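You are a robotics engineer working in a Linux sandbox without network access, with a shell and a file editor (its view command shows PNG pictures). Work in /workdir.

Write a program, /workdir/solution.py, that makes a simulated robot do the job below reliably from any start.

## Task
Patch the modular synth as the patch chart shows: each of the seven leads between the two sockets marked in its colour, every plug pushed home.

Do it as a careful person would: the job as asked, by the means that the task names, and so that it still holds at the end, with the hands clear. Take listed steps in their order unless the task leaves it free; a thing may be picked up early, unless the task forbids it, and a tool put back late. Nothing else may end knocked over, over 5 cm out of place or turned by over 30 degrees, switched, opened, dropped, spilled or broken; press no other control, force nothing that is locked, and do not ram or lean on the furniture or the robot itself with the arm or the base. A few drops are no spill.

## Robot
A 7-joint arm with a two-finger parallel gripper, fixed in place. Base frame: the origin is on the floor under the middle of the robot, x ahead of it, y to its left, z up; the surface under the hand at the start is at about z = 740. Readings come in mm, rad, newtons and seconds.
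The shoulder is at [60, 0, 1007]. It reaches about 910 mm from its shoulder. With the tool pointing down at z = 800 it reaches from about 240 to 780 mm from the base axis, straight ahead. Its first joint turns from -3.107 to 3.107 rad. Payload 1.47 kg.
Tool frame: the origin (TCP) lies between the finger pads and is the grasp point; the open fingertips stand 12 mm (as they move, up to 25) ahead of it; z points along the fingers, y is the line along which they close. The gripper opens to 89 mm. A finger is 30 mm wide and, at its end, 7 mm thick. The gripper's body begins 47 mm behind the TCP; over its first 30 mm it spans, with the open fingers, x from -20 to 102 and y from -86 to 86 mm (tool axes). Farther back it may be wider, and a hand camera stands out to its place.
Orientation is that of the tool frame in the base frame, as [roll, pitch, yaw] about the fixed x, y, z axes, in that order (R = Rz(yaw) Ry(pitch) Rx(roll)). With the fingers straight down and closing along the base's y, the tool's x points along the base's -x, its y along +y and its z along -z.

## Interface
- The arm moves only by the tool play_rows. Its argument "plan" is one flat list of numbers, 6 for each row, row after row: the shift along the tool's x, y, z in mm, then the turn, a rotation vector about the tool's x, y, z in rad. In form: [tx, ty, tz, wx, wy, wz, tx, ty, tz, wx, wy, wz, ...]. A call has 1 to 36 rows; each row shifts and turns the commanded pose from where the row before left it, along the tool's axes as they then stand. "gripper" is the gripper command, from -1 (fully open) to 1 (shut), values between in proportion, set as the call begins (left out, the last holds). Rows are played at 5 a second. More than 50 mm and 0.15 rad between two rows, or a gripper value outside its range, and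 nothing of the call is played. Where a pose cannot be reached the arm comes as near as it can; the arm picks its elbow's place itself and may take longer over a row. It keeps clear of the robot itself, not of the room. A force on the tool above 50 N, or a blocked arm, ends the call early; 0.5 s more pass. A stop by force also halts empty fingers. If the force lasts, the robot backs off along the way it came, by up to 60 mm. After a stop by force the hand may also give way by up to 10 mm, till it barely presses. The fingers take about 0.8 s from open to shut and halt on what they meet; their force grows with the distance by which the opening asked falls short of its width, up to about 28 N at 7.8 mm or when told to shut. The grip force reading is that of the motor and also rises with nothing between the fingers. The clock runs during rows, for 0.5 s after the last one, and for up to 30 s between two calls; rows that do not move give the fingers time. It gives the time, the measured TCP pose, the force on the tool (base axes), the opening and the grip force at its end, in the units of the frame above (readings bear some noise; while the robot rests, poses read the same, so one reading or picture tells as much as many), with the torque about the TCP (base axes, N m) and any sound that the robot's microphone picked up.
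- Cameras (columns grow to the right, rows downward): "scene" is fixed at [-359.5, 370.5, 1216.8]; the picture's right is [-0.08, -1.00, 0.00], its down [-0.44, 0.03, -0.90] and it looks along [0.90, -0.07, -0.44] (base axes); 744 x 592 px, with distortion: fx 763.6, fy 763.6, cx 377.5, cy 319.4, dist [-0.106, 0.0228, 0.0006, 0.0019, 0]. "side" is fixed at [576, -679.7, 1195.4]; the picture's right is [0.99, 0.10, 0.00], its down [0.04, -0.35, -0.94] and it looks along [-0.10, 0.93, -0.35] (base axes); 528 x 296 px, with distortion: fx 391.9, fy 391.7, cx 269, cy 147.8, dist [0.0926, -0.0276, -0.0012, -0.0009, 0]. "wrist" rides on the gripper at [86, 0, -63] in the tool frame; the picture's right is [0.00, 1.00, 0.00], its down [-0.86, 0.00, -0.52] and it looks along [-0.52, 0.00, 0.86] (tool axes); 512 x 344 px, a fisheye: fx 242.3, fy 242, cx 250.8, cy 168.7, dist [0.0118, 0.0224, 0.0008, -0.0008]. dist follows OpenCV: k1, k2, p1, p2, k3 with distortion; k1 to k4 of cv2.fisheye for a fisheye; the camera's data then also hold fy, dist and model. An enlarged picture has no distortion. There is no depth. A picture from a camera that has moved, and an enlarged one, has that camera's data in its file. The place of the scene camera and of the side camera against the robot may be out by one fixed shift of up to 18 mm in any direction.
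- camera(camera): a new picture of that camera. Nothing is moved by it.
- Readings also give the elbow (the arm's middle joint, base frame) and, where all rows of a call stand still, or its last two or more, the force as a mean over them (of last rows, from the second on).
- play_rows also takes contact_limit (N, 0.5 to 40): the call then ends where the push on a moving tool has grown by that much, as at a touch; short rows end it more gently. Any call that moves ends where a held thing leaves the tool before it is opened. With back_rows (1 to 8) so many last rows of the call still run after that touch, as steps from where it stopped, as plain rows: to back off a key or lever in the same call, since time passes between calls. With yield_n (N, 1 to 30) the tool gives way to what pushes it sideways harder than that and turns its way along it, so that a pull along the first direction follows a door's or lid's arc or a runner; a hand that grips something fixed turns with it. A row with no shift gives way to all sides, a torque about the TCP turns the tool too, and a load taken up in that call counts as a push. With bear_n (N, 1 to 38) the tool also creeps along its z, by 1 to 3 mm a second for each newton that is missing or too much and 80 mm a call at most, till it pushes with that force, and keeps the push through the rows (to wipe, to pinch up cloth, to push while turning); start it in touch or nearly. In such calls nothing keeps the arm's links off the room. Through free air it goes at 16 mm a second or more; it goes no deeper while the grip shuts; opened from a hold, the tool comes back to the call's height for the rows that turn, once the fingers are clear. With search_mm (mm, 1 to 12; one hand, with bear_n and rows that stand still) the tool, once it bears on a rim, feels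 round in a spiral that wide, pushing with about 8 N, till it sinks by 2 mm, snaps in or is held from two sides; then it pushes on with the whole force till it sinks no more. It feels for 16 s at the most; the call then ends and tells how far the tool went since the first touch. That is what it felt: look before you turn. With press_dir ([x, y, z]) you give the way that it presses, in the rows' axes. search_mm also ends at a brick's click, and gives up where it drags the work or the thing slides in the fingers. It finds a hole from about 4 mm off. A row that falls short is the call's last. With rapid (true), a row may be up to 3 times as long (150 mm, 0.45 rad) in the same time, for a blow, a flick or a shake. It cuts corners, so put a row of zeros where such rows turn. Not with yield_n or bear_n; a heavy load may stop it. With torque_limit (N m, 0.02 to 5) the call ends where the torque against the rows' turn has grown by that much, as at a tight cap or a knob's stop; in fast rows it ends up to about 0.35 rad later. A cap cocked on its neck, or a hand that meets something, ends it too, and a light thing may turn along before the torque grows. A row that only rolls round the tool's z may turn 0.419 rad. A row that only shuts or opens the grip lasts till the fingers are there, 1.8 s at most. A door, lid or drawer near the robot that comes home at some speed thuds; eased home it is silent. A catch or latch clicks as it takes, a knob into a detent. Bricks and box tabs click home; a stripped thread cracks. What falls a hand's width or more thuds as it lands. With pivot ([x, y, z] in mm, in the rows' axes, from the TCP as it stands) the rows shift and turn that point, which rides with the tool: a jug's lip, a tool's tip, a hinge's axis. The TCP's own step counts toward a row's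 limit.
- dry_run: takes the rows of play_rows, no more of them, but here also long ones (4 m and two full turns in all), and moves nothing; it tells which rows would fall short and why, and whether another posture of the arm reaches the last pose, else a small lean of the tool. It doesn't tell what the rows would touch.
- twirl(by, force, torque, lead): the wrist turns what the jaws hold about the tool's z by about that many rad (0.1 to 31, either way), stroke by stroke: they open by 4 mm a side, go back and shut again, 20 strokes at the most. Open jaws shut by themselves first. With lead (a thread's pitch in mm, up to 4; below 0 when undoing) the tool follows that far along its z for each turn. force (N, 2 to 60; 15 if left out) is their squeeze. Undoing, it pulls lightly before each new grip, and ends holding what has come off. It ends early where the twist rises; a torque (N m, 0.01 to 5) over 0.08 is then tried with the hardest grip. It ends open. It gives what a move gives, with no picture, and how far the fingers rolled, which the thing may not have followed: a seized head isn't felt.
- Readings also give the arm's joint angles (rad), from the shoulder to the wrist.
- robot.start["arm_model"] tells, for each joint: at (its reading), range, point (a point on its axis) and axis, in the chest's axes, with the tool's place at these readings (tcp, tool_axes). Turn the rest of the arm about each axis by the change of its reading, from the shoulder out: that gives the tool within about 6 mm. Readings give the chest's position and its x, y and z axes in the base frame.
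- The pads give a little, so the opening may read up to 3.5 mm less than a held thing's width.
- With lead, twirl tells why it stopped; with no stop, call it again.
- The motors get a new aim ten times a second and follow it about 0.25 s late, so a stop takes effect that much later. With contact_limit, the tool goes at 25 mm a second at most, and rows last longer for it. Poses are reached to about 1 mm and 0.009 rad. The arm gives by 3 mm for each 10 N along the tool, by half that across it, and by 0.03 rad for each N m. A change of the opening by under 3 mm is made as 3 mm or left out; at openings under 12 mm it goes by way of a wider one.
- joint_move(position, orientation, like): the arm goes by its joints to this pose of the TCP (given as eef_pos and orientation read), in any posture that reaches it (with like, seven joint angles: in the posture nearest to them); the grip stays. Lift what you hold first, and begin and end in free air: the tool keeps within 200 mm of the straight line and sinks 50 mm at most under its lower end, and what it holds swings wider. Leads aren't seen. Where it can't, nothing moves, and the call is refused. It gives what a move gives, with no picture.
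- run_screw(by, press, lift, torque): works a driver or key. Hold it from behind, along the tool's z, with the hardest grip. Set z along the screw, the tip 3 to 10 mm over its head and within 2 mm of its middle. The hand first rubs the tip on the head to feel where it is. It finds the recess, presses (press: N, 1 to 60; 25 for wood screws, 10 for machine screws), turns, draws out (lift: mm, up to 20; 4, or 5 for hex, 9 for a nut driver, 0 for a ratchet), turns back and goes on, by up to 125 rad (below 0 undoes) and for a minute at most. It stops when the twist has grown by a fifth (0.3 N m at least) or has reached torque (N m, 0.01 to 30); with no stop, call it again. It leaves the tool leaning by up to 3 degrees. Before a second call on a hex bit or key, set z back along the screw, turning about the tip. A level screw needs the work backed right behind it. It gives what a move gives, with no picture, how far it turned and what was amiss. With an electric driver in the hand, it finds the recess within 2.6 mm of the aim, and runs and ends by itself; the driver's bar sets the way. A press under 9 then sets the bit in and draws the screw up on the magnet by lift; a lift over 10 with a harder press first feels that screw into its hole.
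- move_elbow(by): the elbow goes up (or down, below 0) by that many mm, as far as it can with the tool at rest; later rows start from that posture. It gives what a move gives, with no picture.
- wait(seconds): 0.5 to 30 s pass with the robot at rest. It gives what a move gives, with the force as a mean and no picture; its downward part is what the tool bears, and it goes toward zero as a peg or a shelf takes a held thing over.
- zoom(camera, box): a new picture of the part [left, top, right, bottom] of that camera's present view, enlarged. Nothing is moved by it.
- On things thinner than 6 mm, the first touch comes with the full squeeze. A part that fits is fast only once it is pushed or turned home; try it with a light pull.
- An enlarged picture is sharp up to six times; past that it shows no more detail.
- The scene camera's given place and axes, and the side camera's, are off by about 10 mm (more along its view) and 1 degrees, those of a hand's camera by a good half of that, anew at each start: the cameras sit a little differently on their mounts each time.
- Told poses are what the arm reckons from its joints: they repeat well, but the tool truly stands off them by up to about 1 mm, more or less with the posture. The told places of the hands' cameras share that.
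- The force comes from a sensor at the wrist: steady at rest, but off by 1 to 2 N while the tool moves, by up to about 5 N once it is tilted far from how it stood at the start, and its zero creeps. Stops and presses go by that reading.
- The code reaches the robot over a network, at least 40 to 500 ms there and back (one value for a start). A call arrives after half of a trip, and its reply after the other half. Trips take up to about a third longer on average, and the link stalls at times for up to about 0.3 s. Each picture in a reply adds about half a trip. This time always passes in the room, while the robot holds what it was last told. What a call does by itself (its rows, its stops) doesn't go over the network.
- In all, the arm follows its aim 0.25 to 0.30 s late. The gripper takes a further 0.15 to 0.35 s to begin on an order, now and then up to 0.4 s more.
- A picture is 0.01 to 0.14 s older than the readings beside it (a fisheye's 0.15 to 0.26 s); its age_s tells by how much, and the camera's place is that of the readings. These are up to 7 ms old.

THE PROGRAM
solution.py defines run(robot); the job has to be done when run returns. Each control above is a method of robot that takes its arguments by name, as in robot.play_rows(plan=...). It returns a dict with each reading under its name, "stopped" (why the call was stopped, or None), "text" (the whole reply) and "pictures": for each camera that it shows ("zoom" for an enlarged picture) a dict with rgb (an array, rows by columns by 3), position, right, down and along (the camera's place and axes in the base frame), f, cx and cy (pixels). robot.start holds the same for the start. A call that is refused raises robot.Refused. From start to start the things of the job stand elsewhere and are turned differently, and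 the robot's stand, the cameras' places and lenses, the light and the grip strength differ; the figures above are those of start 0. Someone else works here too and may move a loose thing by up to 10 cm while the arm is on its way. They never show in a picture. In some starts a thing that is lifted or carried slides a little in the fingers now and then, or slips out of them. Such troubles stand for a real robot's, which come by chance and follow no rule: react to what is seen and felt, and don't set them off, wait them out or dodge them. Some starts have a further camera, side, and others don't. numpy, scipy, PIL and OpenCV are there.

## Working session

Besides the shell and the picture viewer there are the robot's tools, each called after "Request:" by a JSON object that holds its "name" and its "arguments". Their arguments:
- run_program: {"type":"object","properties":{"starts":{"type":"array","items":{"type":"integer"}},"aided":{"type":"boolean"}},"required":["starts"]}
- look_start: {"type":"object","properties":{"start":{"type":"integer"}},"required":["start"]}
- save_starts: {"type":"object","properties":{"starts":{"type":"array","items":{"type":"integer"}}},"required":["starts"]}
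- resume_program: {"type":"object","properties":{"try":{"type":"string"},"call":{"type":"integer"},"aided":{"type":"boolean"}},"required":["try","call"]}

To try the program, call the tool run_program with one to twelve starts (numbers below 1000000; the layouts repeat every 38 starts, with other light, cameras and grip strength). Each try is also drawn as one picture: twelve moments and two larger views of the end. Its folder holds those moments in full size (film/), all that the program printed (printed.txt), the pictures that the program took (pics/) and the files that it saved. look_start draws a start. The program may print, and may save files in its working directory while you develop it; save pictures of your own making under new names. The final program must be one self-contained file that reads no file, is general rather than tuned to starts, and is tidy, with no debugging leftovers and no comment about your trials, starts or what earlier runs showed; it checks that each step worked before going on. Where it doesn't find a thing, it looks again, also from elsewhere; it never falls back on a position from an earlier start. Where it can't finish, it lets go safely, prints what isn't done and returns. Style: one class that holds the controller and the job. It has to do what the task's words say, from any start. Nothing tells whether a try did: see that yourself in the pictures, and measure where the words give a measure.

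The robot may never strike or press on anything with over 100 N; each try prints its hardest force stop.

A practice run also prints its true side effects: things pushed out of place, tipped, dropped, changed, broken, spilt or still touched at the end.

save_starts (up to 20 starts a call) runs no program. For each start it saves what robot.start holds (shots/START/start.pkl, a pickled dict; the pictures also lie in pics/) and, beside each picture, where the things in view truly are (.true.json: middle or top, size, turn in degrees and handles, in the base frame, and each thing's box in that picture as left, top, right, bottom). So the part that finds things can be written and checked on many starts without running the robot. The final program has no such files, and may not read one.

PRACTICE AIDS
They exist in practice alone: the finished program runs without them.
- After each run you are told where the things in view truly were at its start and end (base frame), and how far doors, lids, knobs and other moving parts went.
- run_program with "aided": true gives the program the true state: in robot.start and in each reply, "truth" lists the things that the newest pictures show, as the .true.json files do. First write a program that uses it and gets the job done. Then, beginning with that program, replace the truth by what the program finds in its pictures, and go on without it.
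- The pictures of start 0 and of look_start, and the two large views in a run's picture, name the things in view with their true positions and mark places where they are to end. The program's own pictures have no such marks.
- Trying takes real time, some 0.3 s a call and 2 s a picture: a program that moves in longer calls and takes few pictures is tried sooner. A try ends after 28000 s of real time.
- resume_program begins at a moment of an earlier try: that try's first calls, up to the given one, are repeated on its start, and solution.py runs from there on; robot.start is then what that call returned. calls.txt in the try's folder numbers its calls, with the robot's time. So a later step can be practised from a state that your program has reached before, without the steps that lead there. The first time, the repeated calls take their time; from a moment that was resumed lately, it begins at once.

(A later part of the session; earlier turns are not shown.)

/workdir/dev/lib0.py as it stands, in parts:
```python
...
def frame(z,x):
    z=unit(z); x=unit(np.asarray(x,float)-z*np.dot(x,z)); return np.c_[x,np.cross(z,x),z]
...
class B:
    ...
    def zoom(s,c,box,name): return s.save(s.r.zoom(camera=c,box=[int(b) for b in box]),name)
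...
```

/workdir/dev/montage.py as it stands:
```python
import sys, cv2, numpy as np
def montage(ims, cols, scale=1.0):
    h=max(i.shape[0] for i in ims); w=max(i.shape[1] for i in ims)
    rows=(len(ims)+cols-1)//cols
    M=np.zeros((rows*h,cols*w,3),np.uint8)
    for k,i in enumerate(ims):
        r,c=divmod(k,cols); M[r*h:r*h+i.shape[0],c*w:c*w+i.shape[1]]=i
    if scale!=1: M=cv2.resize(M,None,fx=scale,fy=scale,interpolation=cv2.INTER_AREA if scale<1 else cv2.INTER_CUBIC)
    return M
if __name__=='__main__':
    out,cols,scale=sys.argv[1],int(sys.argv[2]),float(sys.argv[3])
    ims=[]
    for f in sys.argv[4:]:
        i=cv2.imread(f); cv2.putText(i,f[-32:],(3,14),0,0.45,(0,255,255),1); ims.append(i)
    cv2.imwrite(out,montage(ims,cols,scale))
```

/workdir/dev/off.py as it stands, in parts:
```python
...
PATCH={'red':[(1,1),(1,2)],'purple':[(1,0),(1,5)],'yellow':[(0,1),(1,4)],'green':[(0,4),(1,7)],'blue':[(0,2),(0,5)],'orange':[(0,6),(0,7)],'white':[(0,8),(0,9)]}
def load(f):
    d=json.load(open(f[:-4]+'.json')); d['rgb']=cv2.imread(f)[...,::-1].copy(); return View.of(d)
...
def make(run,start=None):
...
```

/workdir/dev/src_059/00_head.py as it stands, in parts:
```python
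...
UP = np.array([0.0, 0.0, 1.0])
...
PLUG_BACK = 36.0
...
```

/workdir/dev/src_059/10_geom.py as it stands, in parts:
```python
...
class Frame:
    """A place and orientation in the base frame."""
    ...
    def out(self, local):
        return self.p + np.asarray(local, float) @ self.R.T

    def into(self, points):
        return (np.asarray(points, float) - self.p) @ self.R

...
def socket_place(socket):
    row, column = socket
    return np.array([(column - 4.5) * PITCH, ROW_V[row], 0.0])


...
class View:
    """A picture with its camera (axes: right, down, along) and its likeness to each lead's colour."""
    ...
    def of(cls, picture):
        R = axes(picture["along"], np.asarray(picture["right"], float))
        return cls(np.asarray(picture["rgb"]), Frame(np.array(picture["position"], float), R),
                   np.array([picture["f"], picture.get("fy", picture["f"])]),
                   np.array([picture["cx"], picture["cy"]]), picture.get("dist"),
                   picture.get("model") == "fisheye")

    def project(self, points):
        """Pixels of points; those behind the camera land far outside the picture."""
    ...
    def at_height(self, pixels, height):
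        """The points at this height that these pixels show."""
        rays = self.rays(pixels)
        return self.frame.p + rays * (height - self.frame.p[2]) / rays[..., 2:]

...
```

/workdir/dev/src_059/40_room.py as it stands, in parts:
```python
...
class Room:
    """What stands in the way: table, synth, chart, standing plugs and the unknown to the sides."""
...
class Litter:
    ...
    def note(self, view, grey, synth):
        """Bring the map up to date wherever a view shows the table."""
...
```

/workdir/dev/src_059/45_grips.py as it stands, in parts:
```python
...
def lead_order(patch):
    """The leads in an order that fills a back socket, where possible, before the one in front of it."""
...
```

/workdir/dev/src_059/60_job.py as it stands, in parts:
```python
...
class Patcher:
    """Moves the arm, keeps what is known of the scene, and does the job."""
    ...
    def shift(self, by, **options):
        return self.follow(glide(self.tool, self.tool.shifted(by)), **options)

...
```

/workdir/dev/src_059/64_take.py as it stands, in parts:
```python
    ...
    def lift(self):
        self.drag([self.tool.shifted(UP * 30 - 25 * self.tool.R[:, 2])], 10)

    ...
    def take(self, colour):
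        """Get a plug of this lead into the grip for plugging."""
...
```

```bash
cd /workdir; python3 dev/montage.py /tmp/m128.png 3 0.8 $(for n in 643 648 651 678 680 709 714 717 720; do ls runs/060_start170/pics/${n}_zoom.png; done); awk '$2>940 && $2<1000' runs/060_start170/calls.txt | tr '\n' ';'; cat src/00_head.py; cat src/62_find.py
```

```text
687 940.6 s joint_move;688 941.8 s joint_move;689 942.9 s joint_move;690 944.0 s joint_move;691 945.3 s play_rows;692 947.0 s play_rows;693 948.6 s play_rows;694 949.8 s play_rows;695 953.6 s joint_move;696 955.0 s joint_move;697 956.0 s play_rows;698 956.1 s zoom;699 957.4 s joint_move;700 958.7 s play_rows;701 958.7 s zoom;702 960.7 s joint_move;703 961.5 s play_rows;704 961.5 s zoom;705 963.4 s joint_move;706 964.2 s play_rows;707 964.2 s zoom;708 966.8 s joint_move;709 967.5 s play_rows;710 967.6 s zoom;711 969.4 s joint_move;712 970.2 s play_rows;713 970.3 s zoom;714 973.1 s joint_move;715 973.9 s play_rows;716 974.0 s zoom;717 976.5 s joint_move;718 977.2 s play_rows;719 977.3 s zoom;720 980.0 s joint_move;721 980.8 s play_rows;722 980.8 s zoom;723 983.5 s joint_move;724 984.2 s play_rows;725 984.3 s zoom;726 987.4 s joint_move;727 988.5 s joint_move;728 989.3 s play_rows;729 989.3 s zoom;730 993.2 s joint_move;731 994.9 s joint_move;732 995.6 s play_rows;733 995.7 s zoom;734 997.7 s joint_move;735 998.5 s play_rows;736 998.5 s zoom;"""Patch a modular synth as its patch chart shows.

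A lying plug is taken by a corner of the finger pads with the hand leaning back over its cord,
so that it stands upright once the hand has swung a quarter turn.  It is set into its socket,
gripped anew and pushed until it snaps.  Lengths are in mm, angles in rad, forces in N.
"""
from contextlib import suppress
from dataclasses import dataclass, replace
from itertools import permutations, product

import cv2
import numpy as np
from scipy import ndimage, optimize
from scipy.spatial.transform import Rotation

UP = np.array([0.0, 0.0, 1.0])
TABLE = 740.0

# The synth, in its own frame: u along the rows, v toward the knobs, origin amid the sockets.
PANEL_HEIGHT = 53.0
PITCH = 35.0
ROW_V = (-19.5, 19.5)
LIGHT_COLUMNS = (0, 2, 3, 5, 6, 9)
PANEL_V = (-36.8, 91.7)
CASE_U, CASE_V = 188.0, (-43.0, 98.0)
KNOB_V = 72.5
SOCKETS = [(row, column) for row in range(2) for column in range(10)]

# The chart, in its own frame: amid the sockets of its drawing, x to the right, y up along it.
CHART_SCALE, CHART_HEIGHT, CHART_LEAN = 1.114, 152.5, np.radians(30)
CHART_BOX = ((-216, -178, -12), (216, 134, 3))

# Colours of the leads and of what lies behind them, as shares of the light modules' colour.
COLOURS = {"red": (0.9, 0.24, 0.22), "yellow": (1.1, 0.93, 0.22), "purple": (0.63, 0.35, 0.85),
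           "blue": (0.25, 0.42, 0.88), "green": (0.27, 0.69, 0.36), "orange": (1.12, 0.6, 0.22),
           "white": (1.15, 1.14, 1.12)}
WOOD, CHEEK, BLACK = (0.88, 0.72, 0.5), (0.5, 0.31, 0.19), (0.2, 0.2, 0.21)

# A plug, along its axis from the barrel's front shoulder.
PIN_LENGTH, PIN_RADIUS = 14.0, 1.7
BARREL_LENGTH, BARREL_RADIUS, CHAMFER = 24.0, 5.5, 0.6
PLUG_BACK = 36.0
PROFILE = (BARREL_LENGTH, 26.0, PLUG_BACK), (BARREL_RADIUS, 4.05, 2.8)

# How far under the top of a socket's nut a pin's tip meets the panel, and the socket's spring.
RIM_DEPTH, DETENT = 1.8, 8.5

# A lead: how high it is held to hang free, and how far apart its plugs' backs may be once one is in.
HANGING, TETHER = 345.0, 215.0

# Where a lead's second plug may be landed (u from the first one's socket, v), and the hand's turn toward it.
LANDINGS, ASKEW = ((90, -190), (120, -170), (145, -150)), 0.45

# How a hanging lead is let down: share of the way from landing to socket, height, and seconds of rest.
DESCENT = (0, HANGING, 2), (0, 318, 1), (0.35, 285, 0), (0.6, 215, 0)

# How far around a standing plug, and how high over the panel, its cord may loop.
LOOP_RADIUS, LOOP_HEIGHT = 85.0, 160.0

# The hand: the rear corner of the fingertips, and the point of their ends that pushes, in the tool frame.
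CORNER, LEDGE = np.array([-15.0, 0.0, 25.5]), np.array([-15.0, 0.0, 16.0])
CAMERA, CAMERA_TILT, LINK_RADIUS = np.array([86.0, 0.0, -63.0]), -0.54, 52.0
GAP, NARROW, GRIP_DEPTH = 22.0, 18.0, 4.7

# The furthest that the hand leans at a socket, with the wrist still clear of the table.
FLATTEST = np.radians(79.5)

# How far the hand may be turned at a socket, from facing the synth squarely.
SIDES = np.radians(np.arange(-70, 71, 10))

# The turns that are tried, one after another, on a plug whose cord lies across a socket.
TURNS = (1.8, -3.6, 5.4, -7.2)

# The mast on the robot's stand, from the shoulder; the upper arm's least distance from it; how far the elbow folds.
MAST, MAST_ROOM, FOLDED = np.array([-180.0, 150.0, 0.0]), 105.0, 3.08

# Beyond this far to the synth's side, things up to this height may stand; behind it is the wall.
WORK_U, WORK_V, UNKNOWN_HEIGHT = 400.0, 330.0, 170.0

    # ------------------------------------------------------------ finding loose plugs

    def anchor(self, colour):
        """The back of the lead's plug that is in a socket already, or None."""
        for socket in self.patch[colour]:
            if socket in self.room.plugs:
                return self.room.synth.out(socket_place(socket) + UP * PLUG_BACK)
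        return None

    def is_free(self, colour):
        return self.anchor(colour) is None

    def trapped(self, colour, plug):
        """1 or -1 if the cord near a free lead's plug seems to run under the case's right or left corner, else 0."""
        synth, places = self.room.synth, self.litter.places(colour)
        gaps = from_case(synth, places)
        close = (gaps > 0) & (gaps < 10 + 6 * min(self.doubt, 1)) & (np.linalg.norm(places - plug.middle, axis=1) < 190)
        u, v, _ = synth.into(places[close]).T
        sides = np.sign(u[(np.abs(u) > CASE_U - 70) & (v < 30)])
        return int(np.sign(sides.sum())) if self.is_free(colour) and len(sides) >= 2 and self.draws <= self.doubt else 0

    def likely_place(self, colour):
        """Where a plug that was not found is likeliest to be."""
        if self.is_free(colour):
            places = self.litter.places(colour)
            return np.median(places, 0) if len(places) else self.room.synth.p
        return self.anchor(colour) - 100 * self.room.synth.R[:, 1] - 60 * UP

    def is_loose(self, colour, plug):
        """Whether a loose plug of this lead could be there."""
        u, v, _ = self.room.synth.into(plug.middle)
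        anchor = self.anchor(colour)
        if anchor is not None and not 14 < np.linalg.norm((plug.middle - anchor)[:2]) < 380:
            return False
        return abs(u) < 480 and abs(v) < 330 and self.room.distance(plug.middle[None] - 5 * UP, plug.middle)[0] > -2

    def survey(self, places=((-290, -10), (0, -150), (290, -10)), distance=400):
        """Look over the table and note where each lead's plugs seem to be."""
        seen = {colour: [] for colour in COLOURS}
        for u, v in places:
            try:
                view = self.look_at(self.room.synth.out([u, v, -PANEL_HEIGHT]), distance, 0.72 * distance, opening=GAP)
            except Failed:
                continue
            for colour in COLOURS:
                for level in (TABLE, TABLE + PANEL_HEIGHT):
                    for score, plug in guess_plugs([view], colour, [level + BARREL_RADIUS], [0.0]):
                        hidden = self.room.hides(view.frame.p, plug.middle)
                        on_top = self.room.distance(plug.middle[None] - UP * 20, plug.middle)[0] < 10
                        if score > 0.4 and self.is_loose(colour, plug) and not hidden and (level == TABLE or on_top):
                            seen[colour].append((score - 0.2 * (level > TABLE), plug.middle))
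        for colour, spots in seen.items():
            self.hints[colour] = []
            for _, place in sorted(spots, key=lambda spot: -spot[0]):
                if all(np.linalg.norm(place - other) > 70 for other in self.hints[colour]):
                    self.hints[colour].append(place)

    def plugs_near(self, colour, target):
        """The lead's loose plugs around a place, each with the two views that show it; no two in one spot."""
        views = [self.look_at(target, 290, 150, opening=GAP)]
        for _ in range(2):
            views.append(self.look_at(target, 270, 140, views, GAP))
            fits, found = [], []
            for pair in ([views[-1], earlier] for earlier in views[:-1]):
                for score, plug in guess_plugs(pair, colour, TABLE + np.arange(5.5, 90, 7),
                                               np.radians([-75, -50, -25, 0, 25]), 6):
                    if score > 0.45 and self.is_loose(colour, plug):
                        plug, share = fit_plug(pair, colour, plug)
                        if plug.bottom < TABLE + 3:
                            plug, share = fit_plug(pair, colour, plug, resting(plug), (2.0, 1.5, 0.9))
                        if share > 0.6 and score + share > 1.35 and self.is_loose(colour, plug):
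                            fits.append((score + share, plug, pair))
            for _, plug, pair in sorted(fits, key=lambda fit: -fit[0]):
                if all(other.distance(plug.middle) > 6.5 for other, _ in found):
                    found.append((plug, pair))
            if found:
                return found
        return []

    def locate(self, colour):
        """Look for the lead's loose plugs where they were last, then all over the table."""
        for places in (None, ((0, -120), (-290, -10), (290, -10)), ((-170, 30), (170, 30), (-250, -170), (250, -170))):
            if places:
                self.survey(places)
            for target in self.hints[colour][:3]:
                try:
                    found = self.plugs_near(colour, target)
                except Failed:
                    continue
                if found:
                    self.hints[colour] = [found[0][0].middle]
                    return found
        return []
```

View /tmp/m128.png

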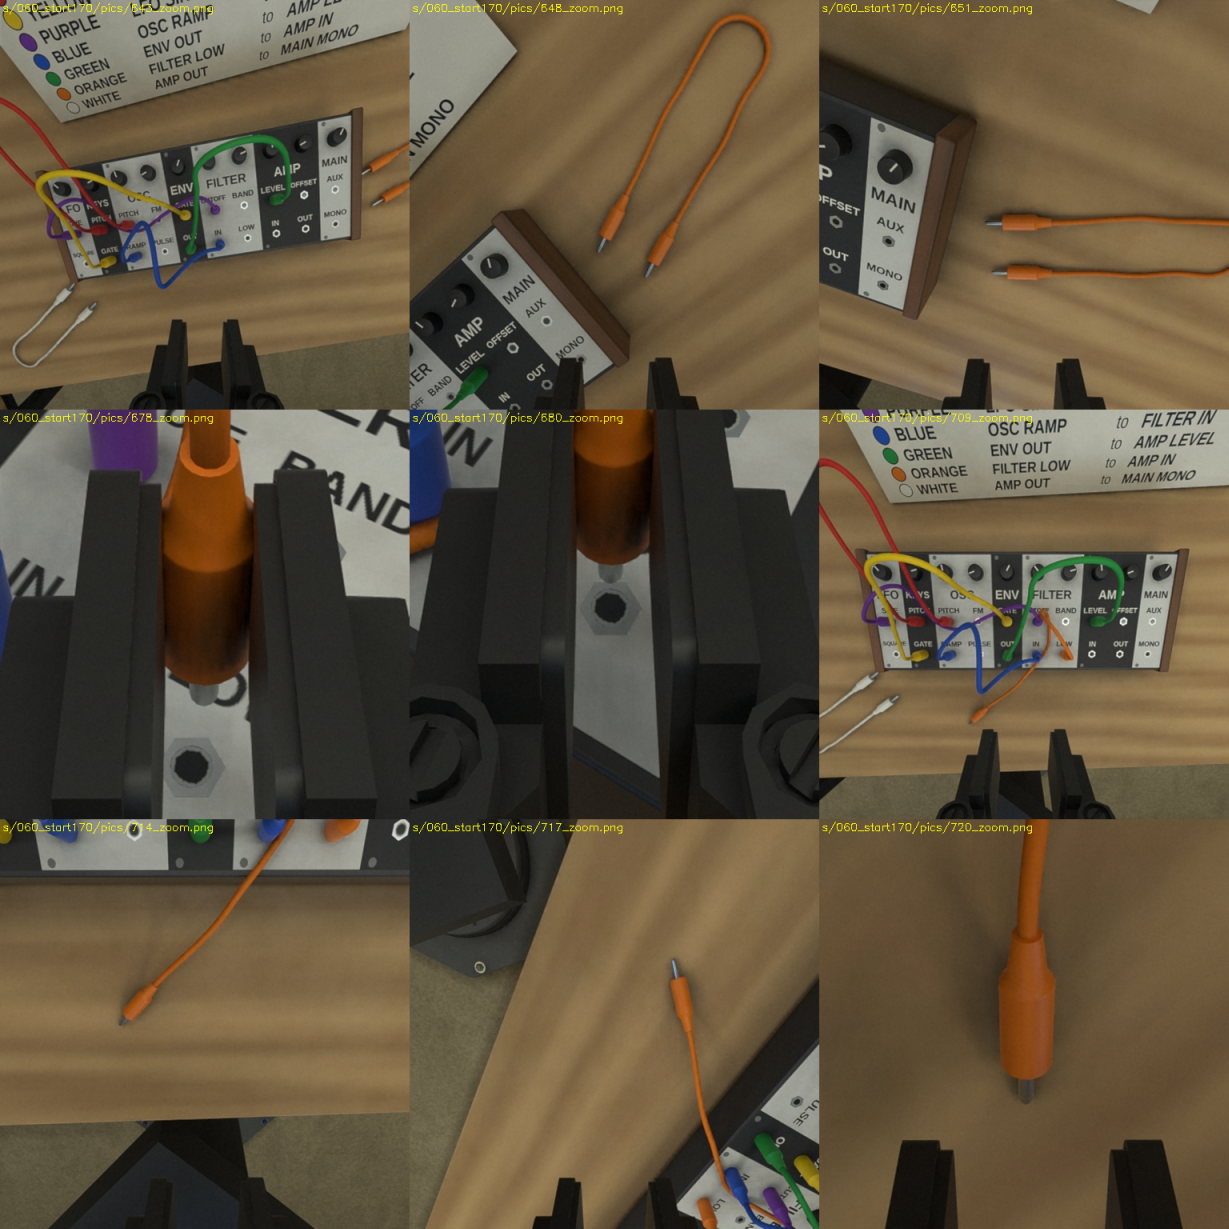

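View /workdir/runs/060_start170/film/06_846s.png

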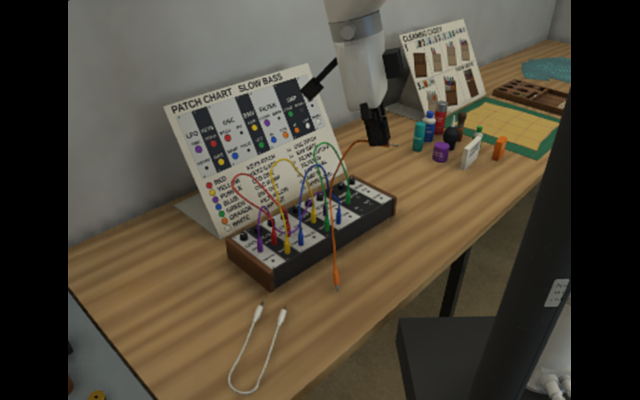

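```bash
cd /workdir; for d in runs/0[4-6]*; do echo "$d $(stat -c '%y' $d/calls.txt 2>/dev/null | cut -c6-19) calls $(wc -l < $d/calls.txt) pics $(ls $d/pics | grep -c png)"; done | tail -70; ls -la --time-style=full-iso dev/final_05*.py | cut -c30-; nproc
```

```text
runs/042_start21 01-01 00:00:00 calls 909 pics 186
runs/042_start24 01-01 00:00:00 calls 1157 pics 252
runs/042_start9 01-01 00:00:00 calls 812 pics 168
runs/043_start15 01-01 00:00:00 calls 861 pics 170
runs/043_start16 01-01 00:00:00 calls 1007 pics 200
runs/043_start17 01-01 00:00:00 calls 2664 pics 614
runs/043_start24 01-01 00:00:00 calls 1277 pics 267
runs/044_start18 01-01 00:00:00 calls 792 pics 160
runs/044_start19 01-01 00:00:00 calls 797 pics 159
runs/044_start20 01-01 00:00:00 calls 804 pics 161
runs/044_start22 01-01 00:00:00 calls 817 pics 163
runs/044_start23 01-01 00:00:00 calls 2016 pics 543
runs/044_start25 01-01 00:00:00 calls 814 pics 161
runs/044_start26 01-01 00:00:00 calls 928 pics 184
runs/044_start27 01-01 00:00:00 calls 870 pics 178
runs/045_start23 01-01 00:00:00 calls 829 pics 171
runs/045_start38 01-01 00:00:00 calls 806 pics 163
runs/045_start39 01-01 00:00:00 calls 865 pics 173
runs/045_start41 01-01 00:00:00 calls 803 pics 167
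runs/045_start42 01-01 00:00:00 calls 790 pics 156
runs/045_start44 01-01 00:00:00 calls 820 pics 176
runs/045_start46 01-01 00:00:00 calls 828 pics 170
runs/045_start47 01-01 00:00:00 calls 844 pics 171
runs/045_start48 01-01 00:00:00 calls 794 pics 158
runs/045_start50 01-01 00:00:00 calls 794 pics 156
runs/045_start52 01-01 00:00:00 calls 874 pics 180
runs/045_start59 01-01 00:00:00 calls 842 pics 171
runs/046_start60 01-01 00:00:00 calls 783 pics 144
runs/047_start28 01-01 00:00:00 calls 804 pics 150
runs/047_start29 01-01 00:00:00 calls 792 pics 143
runs/047_start30 01-01 00:00:00 calls 794 pics 146
runs/047_start31 01-01 00:00:00 calls 884 pics 166
runs/047_start32 01-01 00:00:00 calls 809 pics 147
runs/047_start33 01-01 00:00:00 calls 805 pics 150
runs/047_start34 01-01 00:00:00 calls 828 pics 153
runs/047_start35 01-01 00:00:00 calls 998 pics 167
runs/047_start36 01-01 00:00:00 calls 795 pics 147
runs/047_start37 01-01 00:00:00 calls 896 pics 164
runs/048_start35 01-01 00:00:00 calls 1008 pics 11
runs/049_start48 01-01 00:00:00 calls 536 pics 18
runs/050_start31 01-01 00:00:00 calls 909 pics 188
runs/050_start35 01-01 00:00:00 calls 929 pics 174
runs/051_start48 01-01 00:00:00 calls 1024 pics 141
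runs/052_start48 01-01 00:00:00 calls 607 pics 18
runs/053_start111 01-01 00:00:00 calls 945 pics 217
runs/053_start114 01-01 00:00:00 calls 857 pics 185
runs/053_start118 01-01 00:00:00 calls 873 pics 193
runs/053_start122 01-01 00:00:00 calls 931 pics 203
runs/053_start126 01-01 00:00:00 calls 901 pics 211
runs/054_start130 01-01 00:00:00 calls 1014 pics 229
runs/054_start134 01-01 00:00:00 calls 872 pics 202
runs/054_start138 01-01 00:00:00 calls 1666 pics 401
runs/054_start142 01-01 00:00:00 calls 863 pics 202
runs/054_start146 01-01 00:00:00 calls 908 pics 208
runs/055_start138 01-01 00:00:00 calls 364 pics 84
runs/055_start24 01-01 00:00:00 calls 316 pics 73
runs/056_start1 01-01 00:00:00 calls 719 pics 156
runs/056_start12 01-01 00:00:00 calls 744 pics 150
runs/056_start28 01-01 00:00:00 calls 684 pics 125
runs/057_start1 01-01 00:00:00 calls 499 pics 46
runs/058_start154 01-01 00:00:00 calls 881 pics 195
runs/058_start158 01-01 00:00:00 calls 930 pics 212
runs/058_start162 01-01 00:00:00 calls 933 pics 216
runs/058_start166 01-01 00:00:00 calls 912 pics 212
runs/058_start176 01-01 00:00:00 calls 2106 pics 560
runs/060_start170 01-01 00:00:00 calls 1985 pics 553
runs/060_start174 01-01 00:00:00 calls 886 pics 204
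runs/060_start178 01-01 00:00:00 calls 871 pics 193
runs/060_start182 01-01 00:00:00 calls 908 pics 200
runs/060_start214 01-01 00:00:00 calls 1074 pics 243
03 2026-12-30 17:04:58.085974499 +0000 dev/final_053.py
03 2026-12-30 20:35:19.430506846 +0000 dev/final_054.py
48 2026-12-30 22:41:07.727429996 +0000 dev/final_058.py
61 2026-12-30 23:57:58.679896094 +0000 dev/final_059.py
2
```

```bash
cd /workdir; python3 dev/verify.py /tmp/m129.png 060_start214 060_start174 060_start178 060_start182; cat dev/mk.py dev/rec.py dev/e6.py
```

```text
060_start214 ends moved [5.2 1. ] misfit 0.07 6
060_start178 ends moved [0.6 0.6] misfit 0.04 6
060_start174 ends moved [0.4 0.4] misfit 0.06 5
060_start182 ends moved [0.3 0.3] misfit 0.06 6
060_start214  redb1:+0.5/+0.1/+0.0  redb2:+0.1/-0.3  purb0:-0.3/-0.7  purb5:-0.5/-0.3/-0.3  yelf1:+0.1/-0.1  yelb4:+0.3  gref4:+0.0  greb7:+0.1/+0.1  bluf2:+0.0/-0.3  bluf5:+0.1/-0.2  oraf6:-0.1/-0.1/-0.2  oraf7:-0.0/+0.1/+0.1  whif8:-0.2/+0.2/+0.2  whif9:-0.1/+0.2
060_start174  redb1:+0.3/+0.6/-0.2  redb2:?  purb0:-0.3/+0.2  purb5:-0.6  yelf1:+0.2/+0.4  yelb4:+0.0/-0.1  gref4:+0.1/+0.0/+0.1  greb7:-0.1/+0.1  bluf2:-0.2/-0.2  bluf5:-0.3/-0.3/-0.3  oraf6:-0.0/-0.1/+0.0  oraf7:+0.1/-0.0/+0.1  whif8:+0.1/-0.2/+0.0  whif9:+0.3
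060_start178  redb1:+0.3  redb2:+0.1  purb0:-0.1  purb5:-0.5  yelf1:+0.3  yelb4:+0.0  gref4:+0.1  greb7:-0.0  bluf2:-0.1  bluf5:-0.1  oraf6:-0.2/-0.2  oraf7:+0.1  whif8:-0.2/+0.3  whif9:+0.2
060_start182  redb1:+0.3  redb2:+0.1  purb0:-0.5  purb5:-0.5/-0.4  yelf1:-0.0  yelb4:+0.0  gref4:+0.1  greb7:+0.1/+0.1  bluf2:-0.3  bluf5:-0.2  oraf6:+0.0/-0.1  oraf7:+0.5/-0.1  whif8:+0.9/+0.0  whif9:-0.0
import sys,glob
src=''.join(open(f).read() for f in sorted(glob.glob('/workdir/src/*.py')))
for n in sys.argv[1:]: src+='\n\n'+open(f'/workdir/dev/{n}.py').read()
compile(src,'solution.py','exec'); open('/workdir/solution.py','w').write(src); print(len(src.splitlines()),'lines')
import pickle, time, sys, os, traceback
np.set_printoptions(precision=2, suppress=True, linewidth=200)
LOG=open('log.txt','a',buffering=1)
def log(*a): print(*a,file=LOG)
class Rec:
    """dev proxy: logs calls"""
    def __init__(s, robot, n=0):
        s._r=robot; s.start=robot.start; s.Refused=robot.Refused; s.n=n; s.t0=time.time(); s.truth=robot.start.get('truth'); s.t=robot.start.get('t',0); s.maxf=0
    def __getattr__(s, name):
        f=getattr(s._r,name)
        def call(**k):
            s.n+=1
            try: r=f(**k)
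            except s.Refused as e: log(f'   [{s.n}] {name} REFUSED',str(e)[:160],np.round(k.get('like',0),1)); s.n-=1; raise
            if r.get('truth') is not None and r.get('pictures'): s.truth=r['truth']
            o={a:(np.round(b,2).tolist() if isinstance(b,(list,float)) else b) for a,b in k.items() if a not in('plan','like','orientation','position','press_dir')}
            if 'eef_pos' in r:
                s.t=r['t']
                log(f"   [{s.n} t={r['t']}] {name} {len(k.get('plan',[]))//6} {o or ''} p={r['eef_pos']} F={r['wrist_force']} w={r['gripper_width']} q={np.round(r['joint angles'],1).tolist()}", r.get('heard',''), (r['stopped'] or '')[:70], r.get('fell short',''))
            else:
                log(f"   [{s.n}] {name} {o}")
                if name=='zoom' and k['camera']=='wrist' and J[0] is not None and DISC:
                    j=J[0]; v=View.of(r['pictures']['zoom']); R=v.frame.R@j.eye.R.T; p=v.frame.p-R@j.eye.p
                    log('   disc base',p-j.tool.p,'cam',v.frame.p-j.tool.out(j.eye.p),'rot(mrad)',1000*turn_between(j.tool.R,R),'z',j.tool.R[:,2],'x',j.tool.R[:,0])
            return r
        return call
def fmt(x):
    if isinstance(x,Plug): return f'Plug({x.p},{x.a})'
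    if isinstance(x,Grip): return f'Grip({np.degrees(x.angle):.0f},{x.side},{x.along:.0f},{np.degrees(x.roll):.0f})'
    if isinstance(x,View): return 'V'
    if isinstance(x,Frame): return f'F({x.p})'
    if isinstance(x,(list,tuple)): return '['+','.join(fmt(y) for y in x[:4])+']'
    if isinstance(x,dict): return str(list(x))
    if isinstance(x,np.ndarray) and x.ndim>1: return f'{x[0].round(1)}..{x[-1].round(1)}' if x.shape[1]==7 else 'M'
    if isinstance(x,(float,np.floating)): return f'{x:.2f}'
    return str(x)
J=[None]; DISC=False
def checkpoint(tag):
    j=J[0]; d={k:v for k,v in j.__dict__.items() if k not in('robot','reply','random')}
    d['sightings']=[(replace(v,rgb=v.rgb[:,:,:0],likes=None),f) for v,f in d['sightings']]
    d['litter']={c:np.packbits(m) for c,m in j.litter.maps.items()}
    def plain(x):
        if hasattr(x,'__dataclass_fields__'): return ('@',type(x).__name__,{k:plain(v) for k,v in x.__dict__.items()})
        if isinstance(x,dict): return {k:plain(v) for k,v in x.items()}
        if isinstance(x,(list,tuple)): return type(x)(plain(y) for y in x)
        return x
    os.makedirs('ck',exist_ok=True); pickle.dump(plain(d),open(f'ck_{j.robot.n}.pkl','wb')); log(f'CK {j.robot.n} {tag}')
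def restore(robot,tr,n):
    def back(x):
        if isinstance(x,tuple) and len(x)==3 and isinstance(x[0],str) and x[0]=='@': return globals()[x[1]](**{k:back(v) for k,v in x[2].items()})
        if isinstance(x,dict): return {k:back(v) for k,v in x.items()}
        if isinstance(x,(list,tuple)): return type(x)(back(y) for y in x)
        return x
    j=Patcher.__new__(Patcher); j.__dict__=back(pickle.load(open(f'/workdir/runs/{tr}/ck_{n}.pkl','rb')))
    L=Litter()
    for c,m in j.litter.items(): L.maps[c]=np.unpackbits(m)[:L.maps[c].size].reshape(L.maps[c].shape).astype(bool)
    j.litter=L; j.robot=Rec(robot,n); j.reply=robot.start
    j.__dict__.setdefault('bias',np.zeros(3)); j.random=np.random.default_rng(1); j.__dict__.setdefault('doubt',0.0); j.__dict__.setdefault('turns',{c:list(TURNS) for c in COLOURS})
    J[0]=j; return j
SNAP=set()
def snap(tag,cams=('scene',)):
    j=J[0]
    for cam in cams:
        try:
            v=View.of(J[1]['pictures'][cam]); c=v.project(j.room.synth.out([0,-50,40])); s=v.focal[0]*270/np.linalg.norm(j.room.synth.p-v.frame.p)
            H,W=v.rgb.shape[:2]
            r=j.robot.zoom(camera=cam,box=[int(max(0,c[0]-s)),int(max(0,c[1]-.8*s)),int(min(W,c[0]+s)),int(min(H,c[1]+.8*s))])
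            cv2.imwrite(f'd_{j.robot.n:04d}_{tag}.jpg',r['pictures']['zoom']['rgb'][...,::-1])
        except Exception as e: log('snap failed',e)
def trace(owner,names):
    for name in names:
        def wrap(f,name=name):
            def g(*a,**k):
                args=a[1:] if owner is Patcher else a
                if owner is Patcher: log(f'> {name}',*map(fmt,args))
                try: r=f(*a,**k)
                except Failed as e:
                    log(f'! {name} Failed: {e}')
                    if name in('grasp','set_in','push_home','bring'): scene(name)
                    raise
                j=J[0]
                if r is not None or name in('check_held',): log(f'< {name}',fmt(r),*(['held',fmt(j.held)] if name in('check_held',) else []))
                if name in SNAP: snap(name)
                return r
            return g
        if owner is Patcher: setattr(Patcher,name,wrap(getattr(Patcher,name)))
        else: globals()[name]=wrap(globals()[name])
trace(Patcher,'find_synth read_patch calibrate survey locate plugs_near seen_anew grasp release hoist lay_down close_on handy_spots first_passable lay_out tug let_go draw_near take check_held bring find_socket withdraw set_in push_home plug_in entry sight_synth check_synth plan_lead take_by_neck draw_out'.split())
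trace(None,['fit_plug','fit_rims'])
def near(tag,point,r=70):
    j=J[0]; v=View.of(J[1]['pictures']['scene']); c=v.project(point); s=max(45,v.focal[0]*r/np.linalg.norm(point-v.frame.p))
    H,W=v.rgb.shape[:2]
    a=j.robot.zoom(camera='scene',box=[int(max(0,c[0]-s)),int(max(0,c[1]-.8*s)),int(min(W,c[0]+s)),int(min(H,c[1]+.8*s))])['pictures']['zoom']['rgb']
    cv2.imwrite(f'n_{j.robot.n:04d}_{tag}.jpg',a[...,::-1])
def scene(tag):
    j=J[0]; p=j.tool.out(CORNER); near('f_'+tag,p,90)
    v=j.picture(p,45); cv2.imwrite(f'n_{j.robot.n:04d}_w_{tag}.jpg',v.rgb[...,::-1])
def here(robot,tr,ck,n,start):
    j=restore(robot,tr,ck); j.robot.n=n; J.append(pickle.load(open(f'/workdir/shots/{start}/start.pkl','rb')))
    j.note(j.robot.wait(seconds=0.5)); return j
_pl=Patcher.patch_lead
def pl(j,colour,n):
    if colour not in j.undone(): return
    _pl(j,colour,n); print(colour,[int(s in j.seated) for s in j.patch[colour]],round(j.robot.t),end='; '); checkpoint(colour)
    if j.robot.t>2600: raise Failed('too long')
Patcher.patch_lead=pl
_pr=Patcher.prepare
def pr(j): _pr(j); checkpoint('prepared')
Patcher.prepare=pr
trace(Patcher,['return_to','is_home','inspect','cord_across','turn_plug','swing_range','standing_proud'])
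trace(None,['standing_height'])
def run(robot):
    j=Patcher(Rec(robot)); J[0]=j; J.append(robot.start)
    SNAP.update('tug let_go draw_out turn_plug'.split())
    try: j.work()
    except Exception as e: print(repr(e)); log(traceback.format_exc())
```

```bash
cd /workdir; (ls -l --time-style=+%d_%H:%M /tmp/m*.png dev/*.py | awk '{print $6,$7}'; ls -ld --time-style=+%d_%H:%M runs/0[4-6]* dev/src_* | awk '{print $6,$7}') | sort | awk '$1>="30_08:00"' | awk '{ if ($1!=p) printf "\n%s", $1; printf " %s", $2; p=$1}' | cut -c1-200 | tail -75
```

```text
30_09:52 runs/045_start48
30_09:53 runs/045_start44
30_09:54 runs/045_start38 runs/045_start41
30_09:55 runs/045_start42
30_09:56 runs/045_start39 runs/045_start46
30_09:57 runs/045_start50 runs/045_start59
30_10:00 runs/045_start23 runs/045_start47 runs/045_start52
30_10:19 /tmp/m107.png
30_10:20 dev/src_045
30_10:53 runs/046_start60
30_11:29 runs/047_start29 runs/047_start30 runs/047_start36
30_11:30 runs/047_start34
30_11:31 runs/047_start32
30_11:33 runs/047_start33
30_11:34 runs/047_start28 runs/047_start31
30_11:36 runs/047_start37
30_11:50 runs/047_start35
30_12:20 /tmp/m108.png dev/final_047.py dev/measure.py
30_13:04 runs/048_start35
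30_13:07 /tmp/m109.png /tmp/m110.png
30_13:08 dev/heights.py
30_13:09 dev/pushstat.py
30_13:10 /tmp/m111.png
30_13:13 dev/e16.py
30_13:31 /tmp/m112.png runs/049_start48
30_13:35 dev/e6.py dev/rec.py dev/src_047
30_14:09 runs/050_start31
30_14:24 runs/050_start35
30_14:30 /tmp/m113.png
30_14:33 dev/e17.py
30_14:53 runs/051_start48
30_15:13 dev/e18.py
30_15:14 /tmp/m114.png
30_15:19 runs/052_start48
30_17:04 dev/final_053.py dev/src_053
30_17:33 runs/053_start118
30_17:35 runs/053_start114
30_17:37 runs/053_start122
30_17:41 runs/053_start126
30_17:42 runs/053_start111
30_18:19 /tmp/m115.png
30_18:48 runs/054_start142
30_18:49 runs/054_start146
30_18:51 runs/054_start130
30_18:52 runs/054_start134
30_19:21 runs/054_start138
30_20:34 /tmp/m116.png dev/verify.py
30_20:35 /tmp/m117.png /tmp/m118.png /tmp/m119.png dev/final_054.py
30_20:36 /tmp/m120.png
30_20:37 dev/e19.py
30_20:49 runs/055_start24
30_20:51 runs/055_start138
30_21:28 /tmp/m121.png
30_21:29 dev/e20.py
30_21:54 runs/056_start1 runs/056_start28
30_21:56 runs/056_start12
30_22:05 dev/e21.py
30_22:20 runs/057_start1
30_22:41 dev/final_058.py dev/src_058
30_23:08 runs/058_start162
30_23:09 runs/058_start154 runs/058_start158
30_23:15 runs/058_start166
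30_23:49 /tmp/m122.png /tmp/m123.png dev/t_176.py runs/058_start176
30_23:51 dev/t60.py dev/t61.py
30_23:52 dev/t62.py
30_23:55 /tmp/m124.png dev/off.py dev/t63.py dev/t64.py
30_23:57 /tmp/m125.png dev/_sol.py dev/final_059.py dev/src_059 dev/t65.py
30_23:58 /tmp/m126.png
31_00:30 runs/060_start174
31_00:32 runs/060_start178
31_00:34 runs/060_start182
31_00:41 runs/060_start214
31_01:07 runs/060_start170
31_01:15 /tmp/m127.png /tmp/m128.png
31_01:17 /tmp/m129.png
```

```bash
cd /workdir; cat dev/off.py; grep -m6 -n "close_on" runs/047_start28/log.txt; ls runs/047_start28 | head -30; python3 - <<'E'
import glob,os,re
z=[int(l.split()[0]) for l in open('/workdir/runs/060_start170/calls.txt') if l.split()[-1]=='zoom']
p=sorted(int(os.path.basename(f).split('_')[0]) for f in glob.glob('/workdir/runs/060_start170/pics/*_zoom.png'))
print(len(z),len(p))
for a,b in zip(p,z):
    if 600<a<770: print(a,b,end='; ')
E
```

```text
"""offline Patcher on a run's saved pictures"""
import sys, glob, json, os, pickle, importlib.util, numpy as np, cv2
np.set_printoptions(precision=2, suppress=True, linewidth=200)
src=''.join(open(f).read() for f in sorted(glob.glob('/workdir/src/*.py')))
open('/workdir/dev/_sol.py','w').write(src)
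spec=importlib.util.spec_from_file_location('S','/workdir/dev/_sol.py'); S=importlib.util.module_from_spec(spec); sys.modules['S']=S; spec.loader.exec_module(S)
from S import *
PATCH={'red':[(1,1),(1,2)],'purple':[(1,0),(1,5)],'yellow':[(0,1),(1,4)],'green':[(0,4),(1,7)],'blue':[(0,2),(0,5)],'orange':[(0,6),(0,7)],'white':[(0,8),(0,9)]}
def load(f):
    d=json.load(open(f[:-4]+'.json')); d['rgb']=cv2.imread(f)[...,::-1].copy(); return View.of(d)
def num(f): return int(os.path.basename(f).split('_')[0])
def files(run): return sorted(glob.glob(f'/workdir/runs/{run}/pics/*_zoom.png'),key=num)
class R0:
    Refused=RuntimeError
def make(run,start=None):
    r=R0(); r.start=pickle.load(open(f'/workdir/shots/{start if start is not None else run.split("start")[1]}/start.pkl','rb'))
    j=Patcher(r); fs=files(run); v=load(fs[0]); j.fs={num(f):f for f in fs}
    for guess in synth_candidates([v],2):
        j.room=Room(guess,chart_frame(guess,0,215,0),j.chain.points[0])
        if j.sight_synth(v,60): break
    j.grey=light_grey(v,j.room.synth)
    j.room.chart=find_chart(mounted(load(fs[1]),j.mount),j.room.synth)[0]
    for f in fs[2:7]: j.sight_synth(mounted(load(f),j.mount),30 if len(j.sightings)<3 else 8)
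    j.patch=PATCH
    def view(n):
        v=mounted(load(j.fs[n]),j.mount); v.likes=likenesses(v,j.grey); return v
    j.v=view
    j.room.edge=find_edge(view(num(fs[7])),j.room.synth)
    return j
def feed(j,ns):
    it=iter(ns)
    def look(*a,**k):
        v=j.v(next(it)); v.likes['white'][j.room.pale_parts(v)]=0; j.litter.note(v,j.grey,j.room.synth); return v
    j.look_at=look
def P(p): return f'Plug({p.p},{p.a} bottom {p.bottom:.1f})'
def G(x): return f'Grip({np.degrees(x.angle):.0f},{x.side},{x.along:.0f},{np.degrees(x.roll):.0f})'
calls.txt
film
film.png
pics
printed.txt
solution.py
550 550
603 550; 608 554; 615 561; 617 563; 618 564; 624 570; 643 588; 648 593; 651 596; 654 599; 657 602; 662 607; 678 622; 680 624; 681 625; 687 631; 689 633; 709 652; 714 657; 717 660; 720 663; 723 666; 727 670; 735 678; 739 682; 740 683; 757 698; 760 701; 763 704; 766 707; 769 710; grep: runs/047_start28/log.txt: No such file or directory
```

Request:
{"name": "save_starts", "arguments": {"starts": [170]}}

```text
shots/170: start.pkl, pics/000_scene.true.json, pics/000_wrist.true.json, pics/000_side.true.json
```

```bash
cd /workdir; sed -n 645,700p runs/060_start170/calls.txt | tr '\n' ';'; cat > dev/t66.py <<'E'
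import sys; sys.path.insert(0,'/workdir/dev')
from off import *
j=make('060_start170',170)
s=j.room.synth
print(s.p, lead_order(PATCH))
v=j.v(648)
m=(v.likes['orange']>0.6).astype(np.uint8)
n,l=cv2.connectedComponents(m); k=1+np.argmax(np.bincount(l.ravel())[1:])
ys,xs=np.nonzero(l==k)
pts=v.at_height(np.c_[xs,ys].astype(float),743)[:,:2]
# geodesic length
from scipy.sparse.csgraph import dijkstra
from scipy.spatial import cKDTree
t=cKDTree(pts); g=t.sparse_distance_matrix(t,4).tocsr()
d=dijkstra(g,indices=0); a=np.argmax(np.where(np.isfinite(d),d,0)); d=dijkstra(g,indices=a); print('length shoulder to shoulder',d[np.isfinite(d)].max())
for n in (720,723,727,735):
    e=j.v(n).frame.p
    print(n,s.into(e),{c:round(sum(np.linalg.norm(e-s.out(socket_place(k)+UP*PLUG_BACK)) for k in PATCH[c])) for c in PATCH})
pickle.dump(dict(synth=(s.p,s.R),chart=(j.room.chart.p,j.room.chart.R),edge=(j.room.edge.p,j.room.edge.R),mount=j.mount,grey=j.grey),open('/workdir/dev/st170.pkl','wb'))
E
python3 dev/t66.py; ls runs/*/log.txt | tail -30 | tr '\n' ' '
```

```text
645 886.4 s play_rows;646 887.2 s play_rows;647 889.1 s joint_move;648 891.4 s joint_move;649 893.6 s joint_move;650 895.2 s joint_move;651 896.0 s play_rows;652 896.0 s zoom;653 897.5 s joint_move;654 898.2 s joint_move;655 899.8 s play_rows;656 900.6 s play_rows;657 900.6 s zoom;658 904.0 s joint_move;659 904.8 s play_rows;660 904.9 s zoom;661 910.1 s joint_move;662 910.9 s play_rows;663 911.0 s zoom;664 912.2 s play_rows;665 913.2 s play_rows;666 913.3 s zoom;667 915.0 s play_rows;668 916.3 s play_rows;669 919.1 s play_rows;670 919.2 s zoom;671 920.7 s play_rows;672 923.2 s joint_move;673 924.8 s joint_move;674 926.9 s joint_move;675 928.4 s joint_move;676 929.8 s play_rows;677 931.0 s play_rows;678 931.0 s zoom;679 932.3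 s play_rows;680 933.5 s play_rows;681 934.7 s play_rows;682 934.8 s zoom;683 934.9 s zoom;684 935.8 s play_rows;685 937.0 s play_rows;686 939.2 s joint_move;687 940.6 s joint_move;688 941.8 s joint_move;689 942.9 s joint_move;690 944.0 s joint_move;691 945.3 s play_rows;692 947.0 s play_rows;693 948.6 s play_rows;694 949.8 s play_rows;695 953.6 s joint_move;696 955.0 s joint_move;697 956.0 s play_rows;698 956.1 s zoom;699 957.4 s joint_move;700 958.7 s play_rows;[383.16 340.73 793.58] ['red', 'purple', 'yellow', 'green', 'blue', 'orange', 'white']
length shoulder to shoulder 370.9861180943862
720 [-13.05 -60.54 113.78] {'red': 290, 'purple': 298, 'yellow': 252, 'green': 238, 'blue': 208, 'orange': 243, 'white': 353}
723 [ -8.75 -58.36  64.62] {'red': 255, 'purple': 257, 'yellow': 207, 'green': 176, 'blue': 147, 'orange': 186, 'white': 313}
727 [ -8.07 -58.54 114.61] {'red': 296, 'purple': 300, 'yellow': 255, 'green': 235, 'blue': 210, 'orange': 236, 'white': 345}
735 [111.26 -84.68 162.63] {'red': 543, 'purple': 504, 'yellow': 482, 'green': 358, 'blue': 415, 'orange': 298, 'white': 293}
runs/044_start19/log.txt runs/044_start20/log.txt runs/044_start22/log.txt runs/044_start23/log.txt runs/044_start25/log.txt runs/044_start26/log.txt runs/044_start27/log.txt runs/045_start23/log.txt runs/045_start38/log.txt runs/045_start39/log.txt runs/045_start41/log.txt runs/045_start42/log.txt runs/045_start44/log.txt runs/045_start46/log.txt runs/045_start47/log.txt runs/045_start48/log.txt runs/045_start50/log.txt runs/045_start52/log.txt runs/045_start59/log.txt runs/049_start48/log.txt runs/050_start31/log.txt runs/050_start35/log.txt runs/051_start48/log.txt runs/052_start48/log.txt runs/055_start138/log.txt runs/055_start24/log.txt runs/056_start1/log.txt runs/056_start12/log.txt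 runs/056_start28/log.txt runs/057_start1/log.txt 
```

```bash
cd /workdir; cat > dev/s170.py <<'E'
def state170(robot):
    class R0: pass
    r=R0(); r.start=pickle.load(open('/workdir/shots/170/start.pkl','rb'))
    j=Patcher(r); st=pickle.load(open('/workdir/dev/st170.pkl','rb'))
    j.room=Room(Frame(*st['synth']),Frame(*st['chart']),j.chain.points[0]); j.room.edge=Frame(*st['edge'])
    j.mount,j.grey=st['mount'],st['grey']
    j.patch={'red':[(1,1),(1,2)],'purple':[(1,0),(1,5)],'yellow':[(0,1),(1,4)],'green':[(0,4),(1,7)],'blue':[(0,2),(0,5)],'orange':[(0,6),(0,7)],'white':[(0,8),(0,9)]}
    j.room.plugs=tuple(s for c in ('red','purple','yellow','green','blue') for s in j.patch[c])+((0,6),)
    j.seated=set(j.room.plugs)
    j.hints['orange']=[np.array([203.,193,740])*0+np.array([260.,300,740])]
    j.robot=Rec(robot,652); J[0]=j; J.append(r.start)
    j.note(j.robot.wait(seconds=0.5))
    return j
def both(tag):
    j=J[0]; p=j.room.synth.out([0,-70,90])
    for cam in ('scene','side'):
        if cam not in J[1]['pictures']: continue
        v=View.of(J[1]['pictures'][cam]); c=v.project(p); s=v.focal[0]*190/np.linalg.norm(p-v.frame.p); H,W=v.rgb.shape[:2]
        a=j.robot.zoom(camera=cam,box=[int(max(0,c[0]-s)),int(max(0,c[1]-s)),int(min(W,c[0]+s)),int(min(H,c[1]+s))])['pictures']['zoom']['rgb']
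        cv2.imwrite(f'b_{j.robot.n:04d}_{tag}_{cam}.jpg',a[...,::-1])
    log('BOTH',tag,'eye',j.room.synth.into(j.tool.out(j.eye.p)),'F',j.force)
E
cat > dev/e22.py <<'E'
def run(robot):
    j=state170(robot)
    for name in ('draw_near','close_on','lift'):
        def wrap(f,name=name):
            def g(*a,**k):
                r=f(*a,**k); both(name); return r
            return g
        setattr(Patcher,name,wrap(getattr(Patcher,name)))
    try:
        both('start')
        j.take('orange')
        j.lift()
        for k in range(5):
            stop=j.shift(UP*25,contact_limit=5,still=2); log('rise',k,stop,j.force); both(f'rise{k}')
            if stop: break
    except Exception as e: print(repr(e)); log(traceback.format_exc())
E
python3 dev/mk.py rec s170 e22
```

```text
2422 lines
```

Request:
{"name": "resume_program", "arguments": {"try": "060_start170", "call": 652}}

```text
start 170: the program ran to its end; ended at 928 s after 41 calls; force stops 0; side effects: mod orange lead b is still touched; picture: runs/062_start170/film.png
truly, at the start (base frame, mm): red patch lead middle [147.0, 609.0, 742.0]; red patch plug middle [194.0, 522.0, 745.0], turned -136.0 degrees; red patch plug middle [227.0, 551.0, 745.0], turned -136.0 degrees; yellow patch lead middle [466.0, 94.0, 742.0]; yellow patch plug middle [388.0, 156.0, 745.0], turned -138.0 degrees; yellow patch plug middle [422.0, 183.0, 745.0], turned -138.0 degrees; purple patch lead middle [753.0, 141.0, 742.0]; purple patch plug middle [658.0, 173.0, 745.0], turned -119.0 degrees; purple patch plug middle [681.0, 211.0, 745.0], turned -118.0 degrees; blue patch lead middle [169.0, 372.0, 743.0]; blue patch plug middle [208.0, 285.0, 745.0], turned -145.0 degrees; blue patch plug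 middle [246.0, 308.0, 745.0], turned -145.0 degrees; green patch lead middle [292.0, 682.0, 742.0]; green patch plug middle [380.0, 637.0, 745.0], turned -101.0 degrees; green patch plug middle [391.0, 680.0, 745.0], turned -101.0 degrees; orange patch lead middle [654.0, 138.0, 742.0]
truly, at the end (base frame, mm): red patch lead middle [352.0, 471.0, 874.0]; red patch plug middle [315.0, 444.0, 803.0], turned -175.0 degrees; red patch plug middle [339.0, 418.0, 803.0], turned -115.0 degrees; yellow patch lead middle [383.0, 223.0, 752.0]; yellow patch plug middle [294.0, 245.0, 746.0], turned 81.0 degrees; yellow patch plug middle [300.0, 270.0, 746.0], turned 48.0 degrees; purple patch lead middle [352.0, 417.0, 834.0]; purple patch plug middle [410.0, 341.0, 803.0], turned 73.0 degrees; purple patch plug middle [291.0, 469.0, 803.0], turned 19.0 degrees; blue patch lead middle [349.0, 357.0, 889.0]; blue patch plug middle [381.0, 314.0, 803.0], turned -104.0 degrees; blue patch plug middle [310.0, 391.0, 804.0], turned -58.0 degrees; green patch lead middle [419.0, 291.0, 821.0]; green patch plug middle [358.0, 340.0, 803.0], turned -167.0 degrees; green patch plug middle [362.0, 192.0, 753.0], turned -94.0 degrees; orange patch lead middle [364.0, 299.0, 872.0]
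```

```bash
cd /workdir; ls runs/062_start170; grep -v "^   \[" runs/062_start170/log.txt | cut -c1-200; python3 dev/montage.py /tmp/m130.png 4 0.6 runs/062_start170/b_*scene.jpg
```

```text
b_0654_start_scene.jpg
b_0655_start_side.jpg
b_0665_draw_near_scene.jpg
b_0666_draw_near_side.jpg
b_0674_close_on_scene.jpg
b_0675_close_on_side.jpg
b_0677_lift_scene.jpg
b_0678_lift_side.jpg
b_0680_rise0_scene.jpg
b_0681_rise0_side.jpg
b_0683_rise1_scene.jpg
b_0684_rise1_side.jpg
b_0686_rise2_scene.jpg
b_0687_rise2_side.jpg
b_0689_rise3_scene.jpg
b_0690_rise3_side.jpg
b_0692_rise4_scene.jpg
b_0693_rise4_side.jpg
calls.txt
film
film.png
log.txt
pics
printed.txt
solution.py
BOTH start eye [ -0.67  15.54 299.78] F [ 0.5 -0.1 -0.2]
> take orange
> locate orange
> plugs_near orange [260. 300. 740.]
< fit_plug [Plug([251.45 273.26 745.37],[-0.91 -0.2  -0.37]),1.00]
< fit_plug [Plug([251.28 273.39 746.03],[-0.91 -0.2  -0.36]),1.00]
< plugs_near [[Plug([251.28 273.39 746.03],[-0.91 -0.2  -0.36]),[V,V]]]
< locate [[Plug([251.28 273.39 746.03],[-0.91 -0.2  -0.36]),[V,V]]]
> draw_near [[Plug([251.28 273.39 746.03],[-0.91 -0.2  -0.36]),Grip(75,-1,28,0)],[Plug([251.28 273.39 746.03],[-0.91 -0.2  -0.36]),Grip(75,-1,28,15)],[Plug([251.28 273.39 746.03],[-0.91 -0.2  -0.36]),
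< draw_near [Plug([251.28 273.39 746.03],[-0.91 -0.2  -0.36]),Grip(75,-1,28,0)]
BOTH draw_near eye [  1.57 -72.15 108.22] F [1.  0.  0.1]
> grasp orange Plug([251.28 273.39 746.03],[-0.91 -0.2  -0.36]) Grip(75,-1,28,0)
> seen_anew orange Plug([251.28 273.39 746.03],[-0.91 -0.2  -0.36]) 1.00
< fit_plug [Plug([251.2  274.19 747.77],[-0.91 -0.2  -0.35]),0.89]
< seen_anew Plug([251.2  274.19 747.77],[-0.91 -0.2  -0.35])
> seen_anew orange Plug([251.2  274.19 747.77],[-0.91 -0.2  -0.35]) 2.00
< fit_plug [Plug([251.34 274.19 749.01],[-0.96 -0.21 -0.17]),0.66]
< seen_anew Plug([251.34 274.19 749.01],[-0.96 -0.21 -0.17])
> close_on orange Plug([251.2  274.19 747.77],[-0.91 -0.2  -0.35]) F([261.32 276.4  777.17]) Grip(75,-1,28,0)
BOTH close_on eye [  4.52 -63.98  55.69] F [0.8 0.  0.2]
BOTH lift eye [  3.49 -66.71 110.89] F [ 1.   0.1 -0.5]
rise 0 None [ 0.8  0.1 -0.3]
BOTH rise0 eye [  2.92 -66.59 135.39] F [ 0.8  0.1 -0.3]
rise 1 None [ 0.8  0.1 -0.3]
BOTH rise1 eye [  3.68 -66.2  160.79] F [ 0.8  0.1 -0.3]
rise 2 None [ 0.6 -0.1 -0.5]
BOTH rise2 eye [  3.7  -66.63 185.69] F [ 0.6 -0.1 -0.5]
rise 3 None [ 0.5  0.  -0.4]
BOTH rise3 eye [  3.27 -66.5  210.89] F [ 0.5  0.  -0.4]
rise 4 None [ 0.5  0.2 -0.6]
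BOTH rise4 eye [  3.42 -66.78 235.79] F [ 0.5  0.2 -0.6]
```

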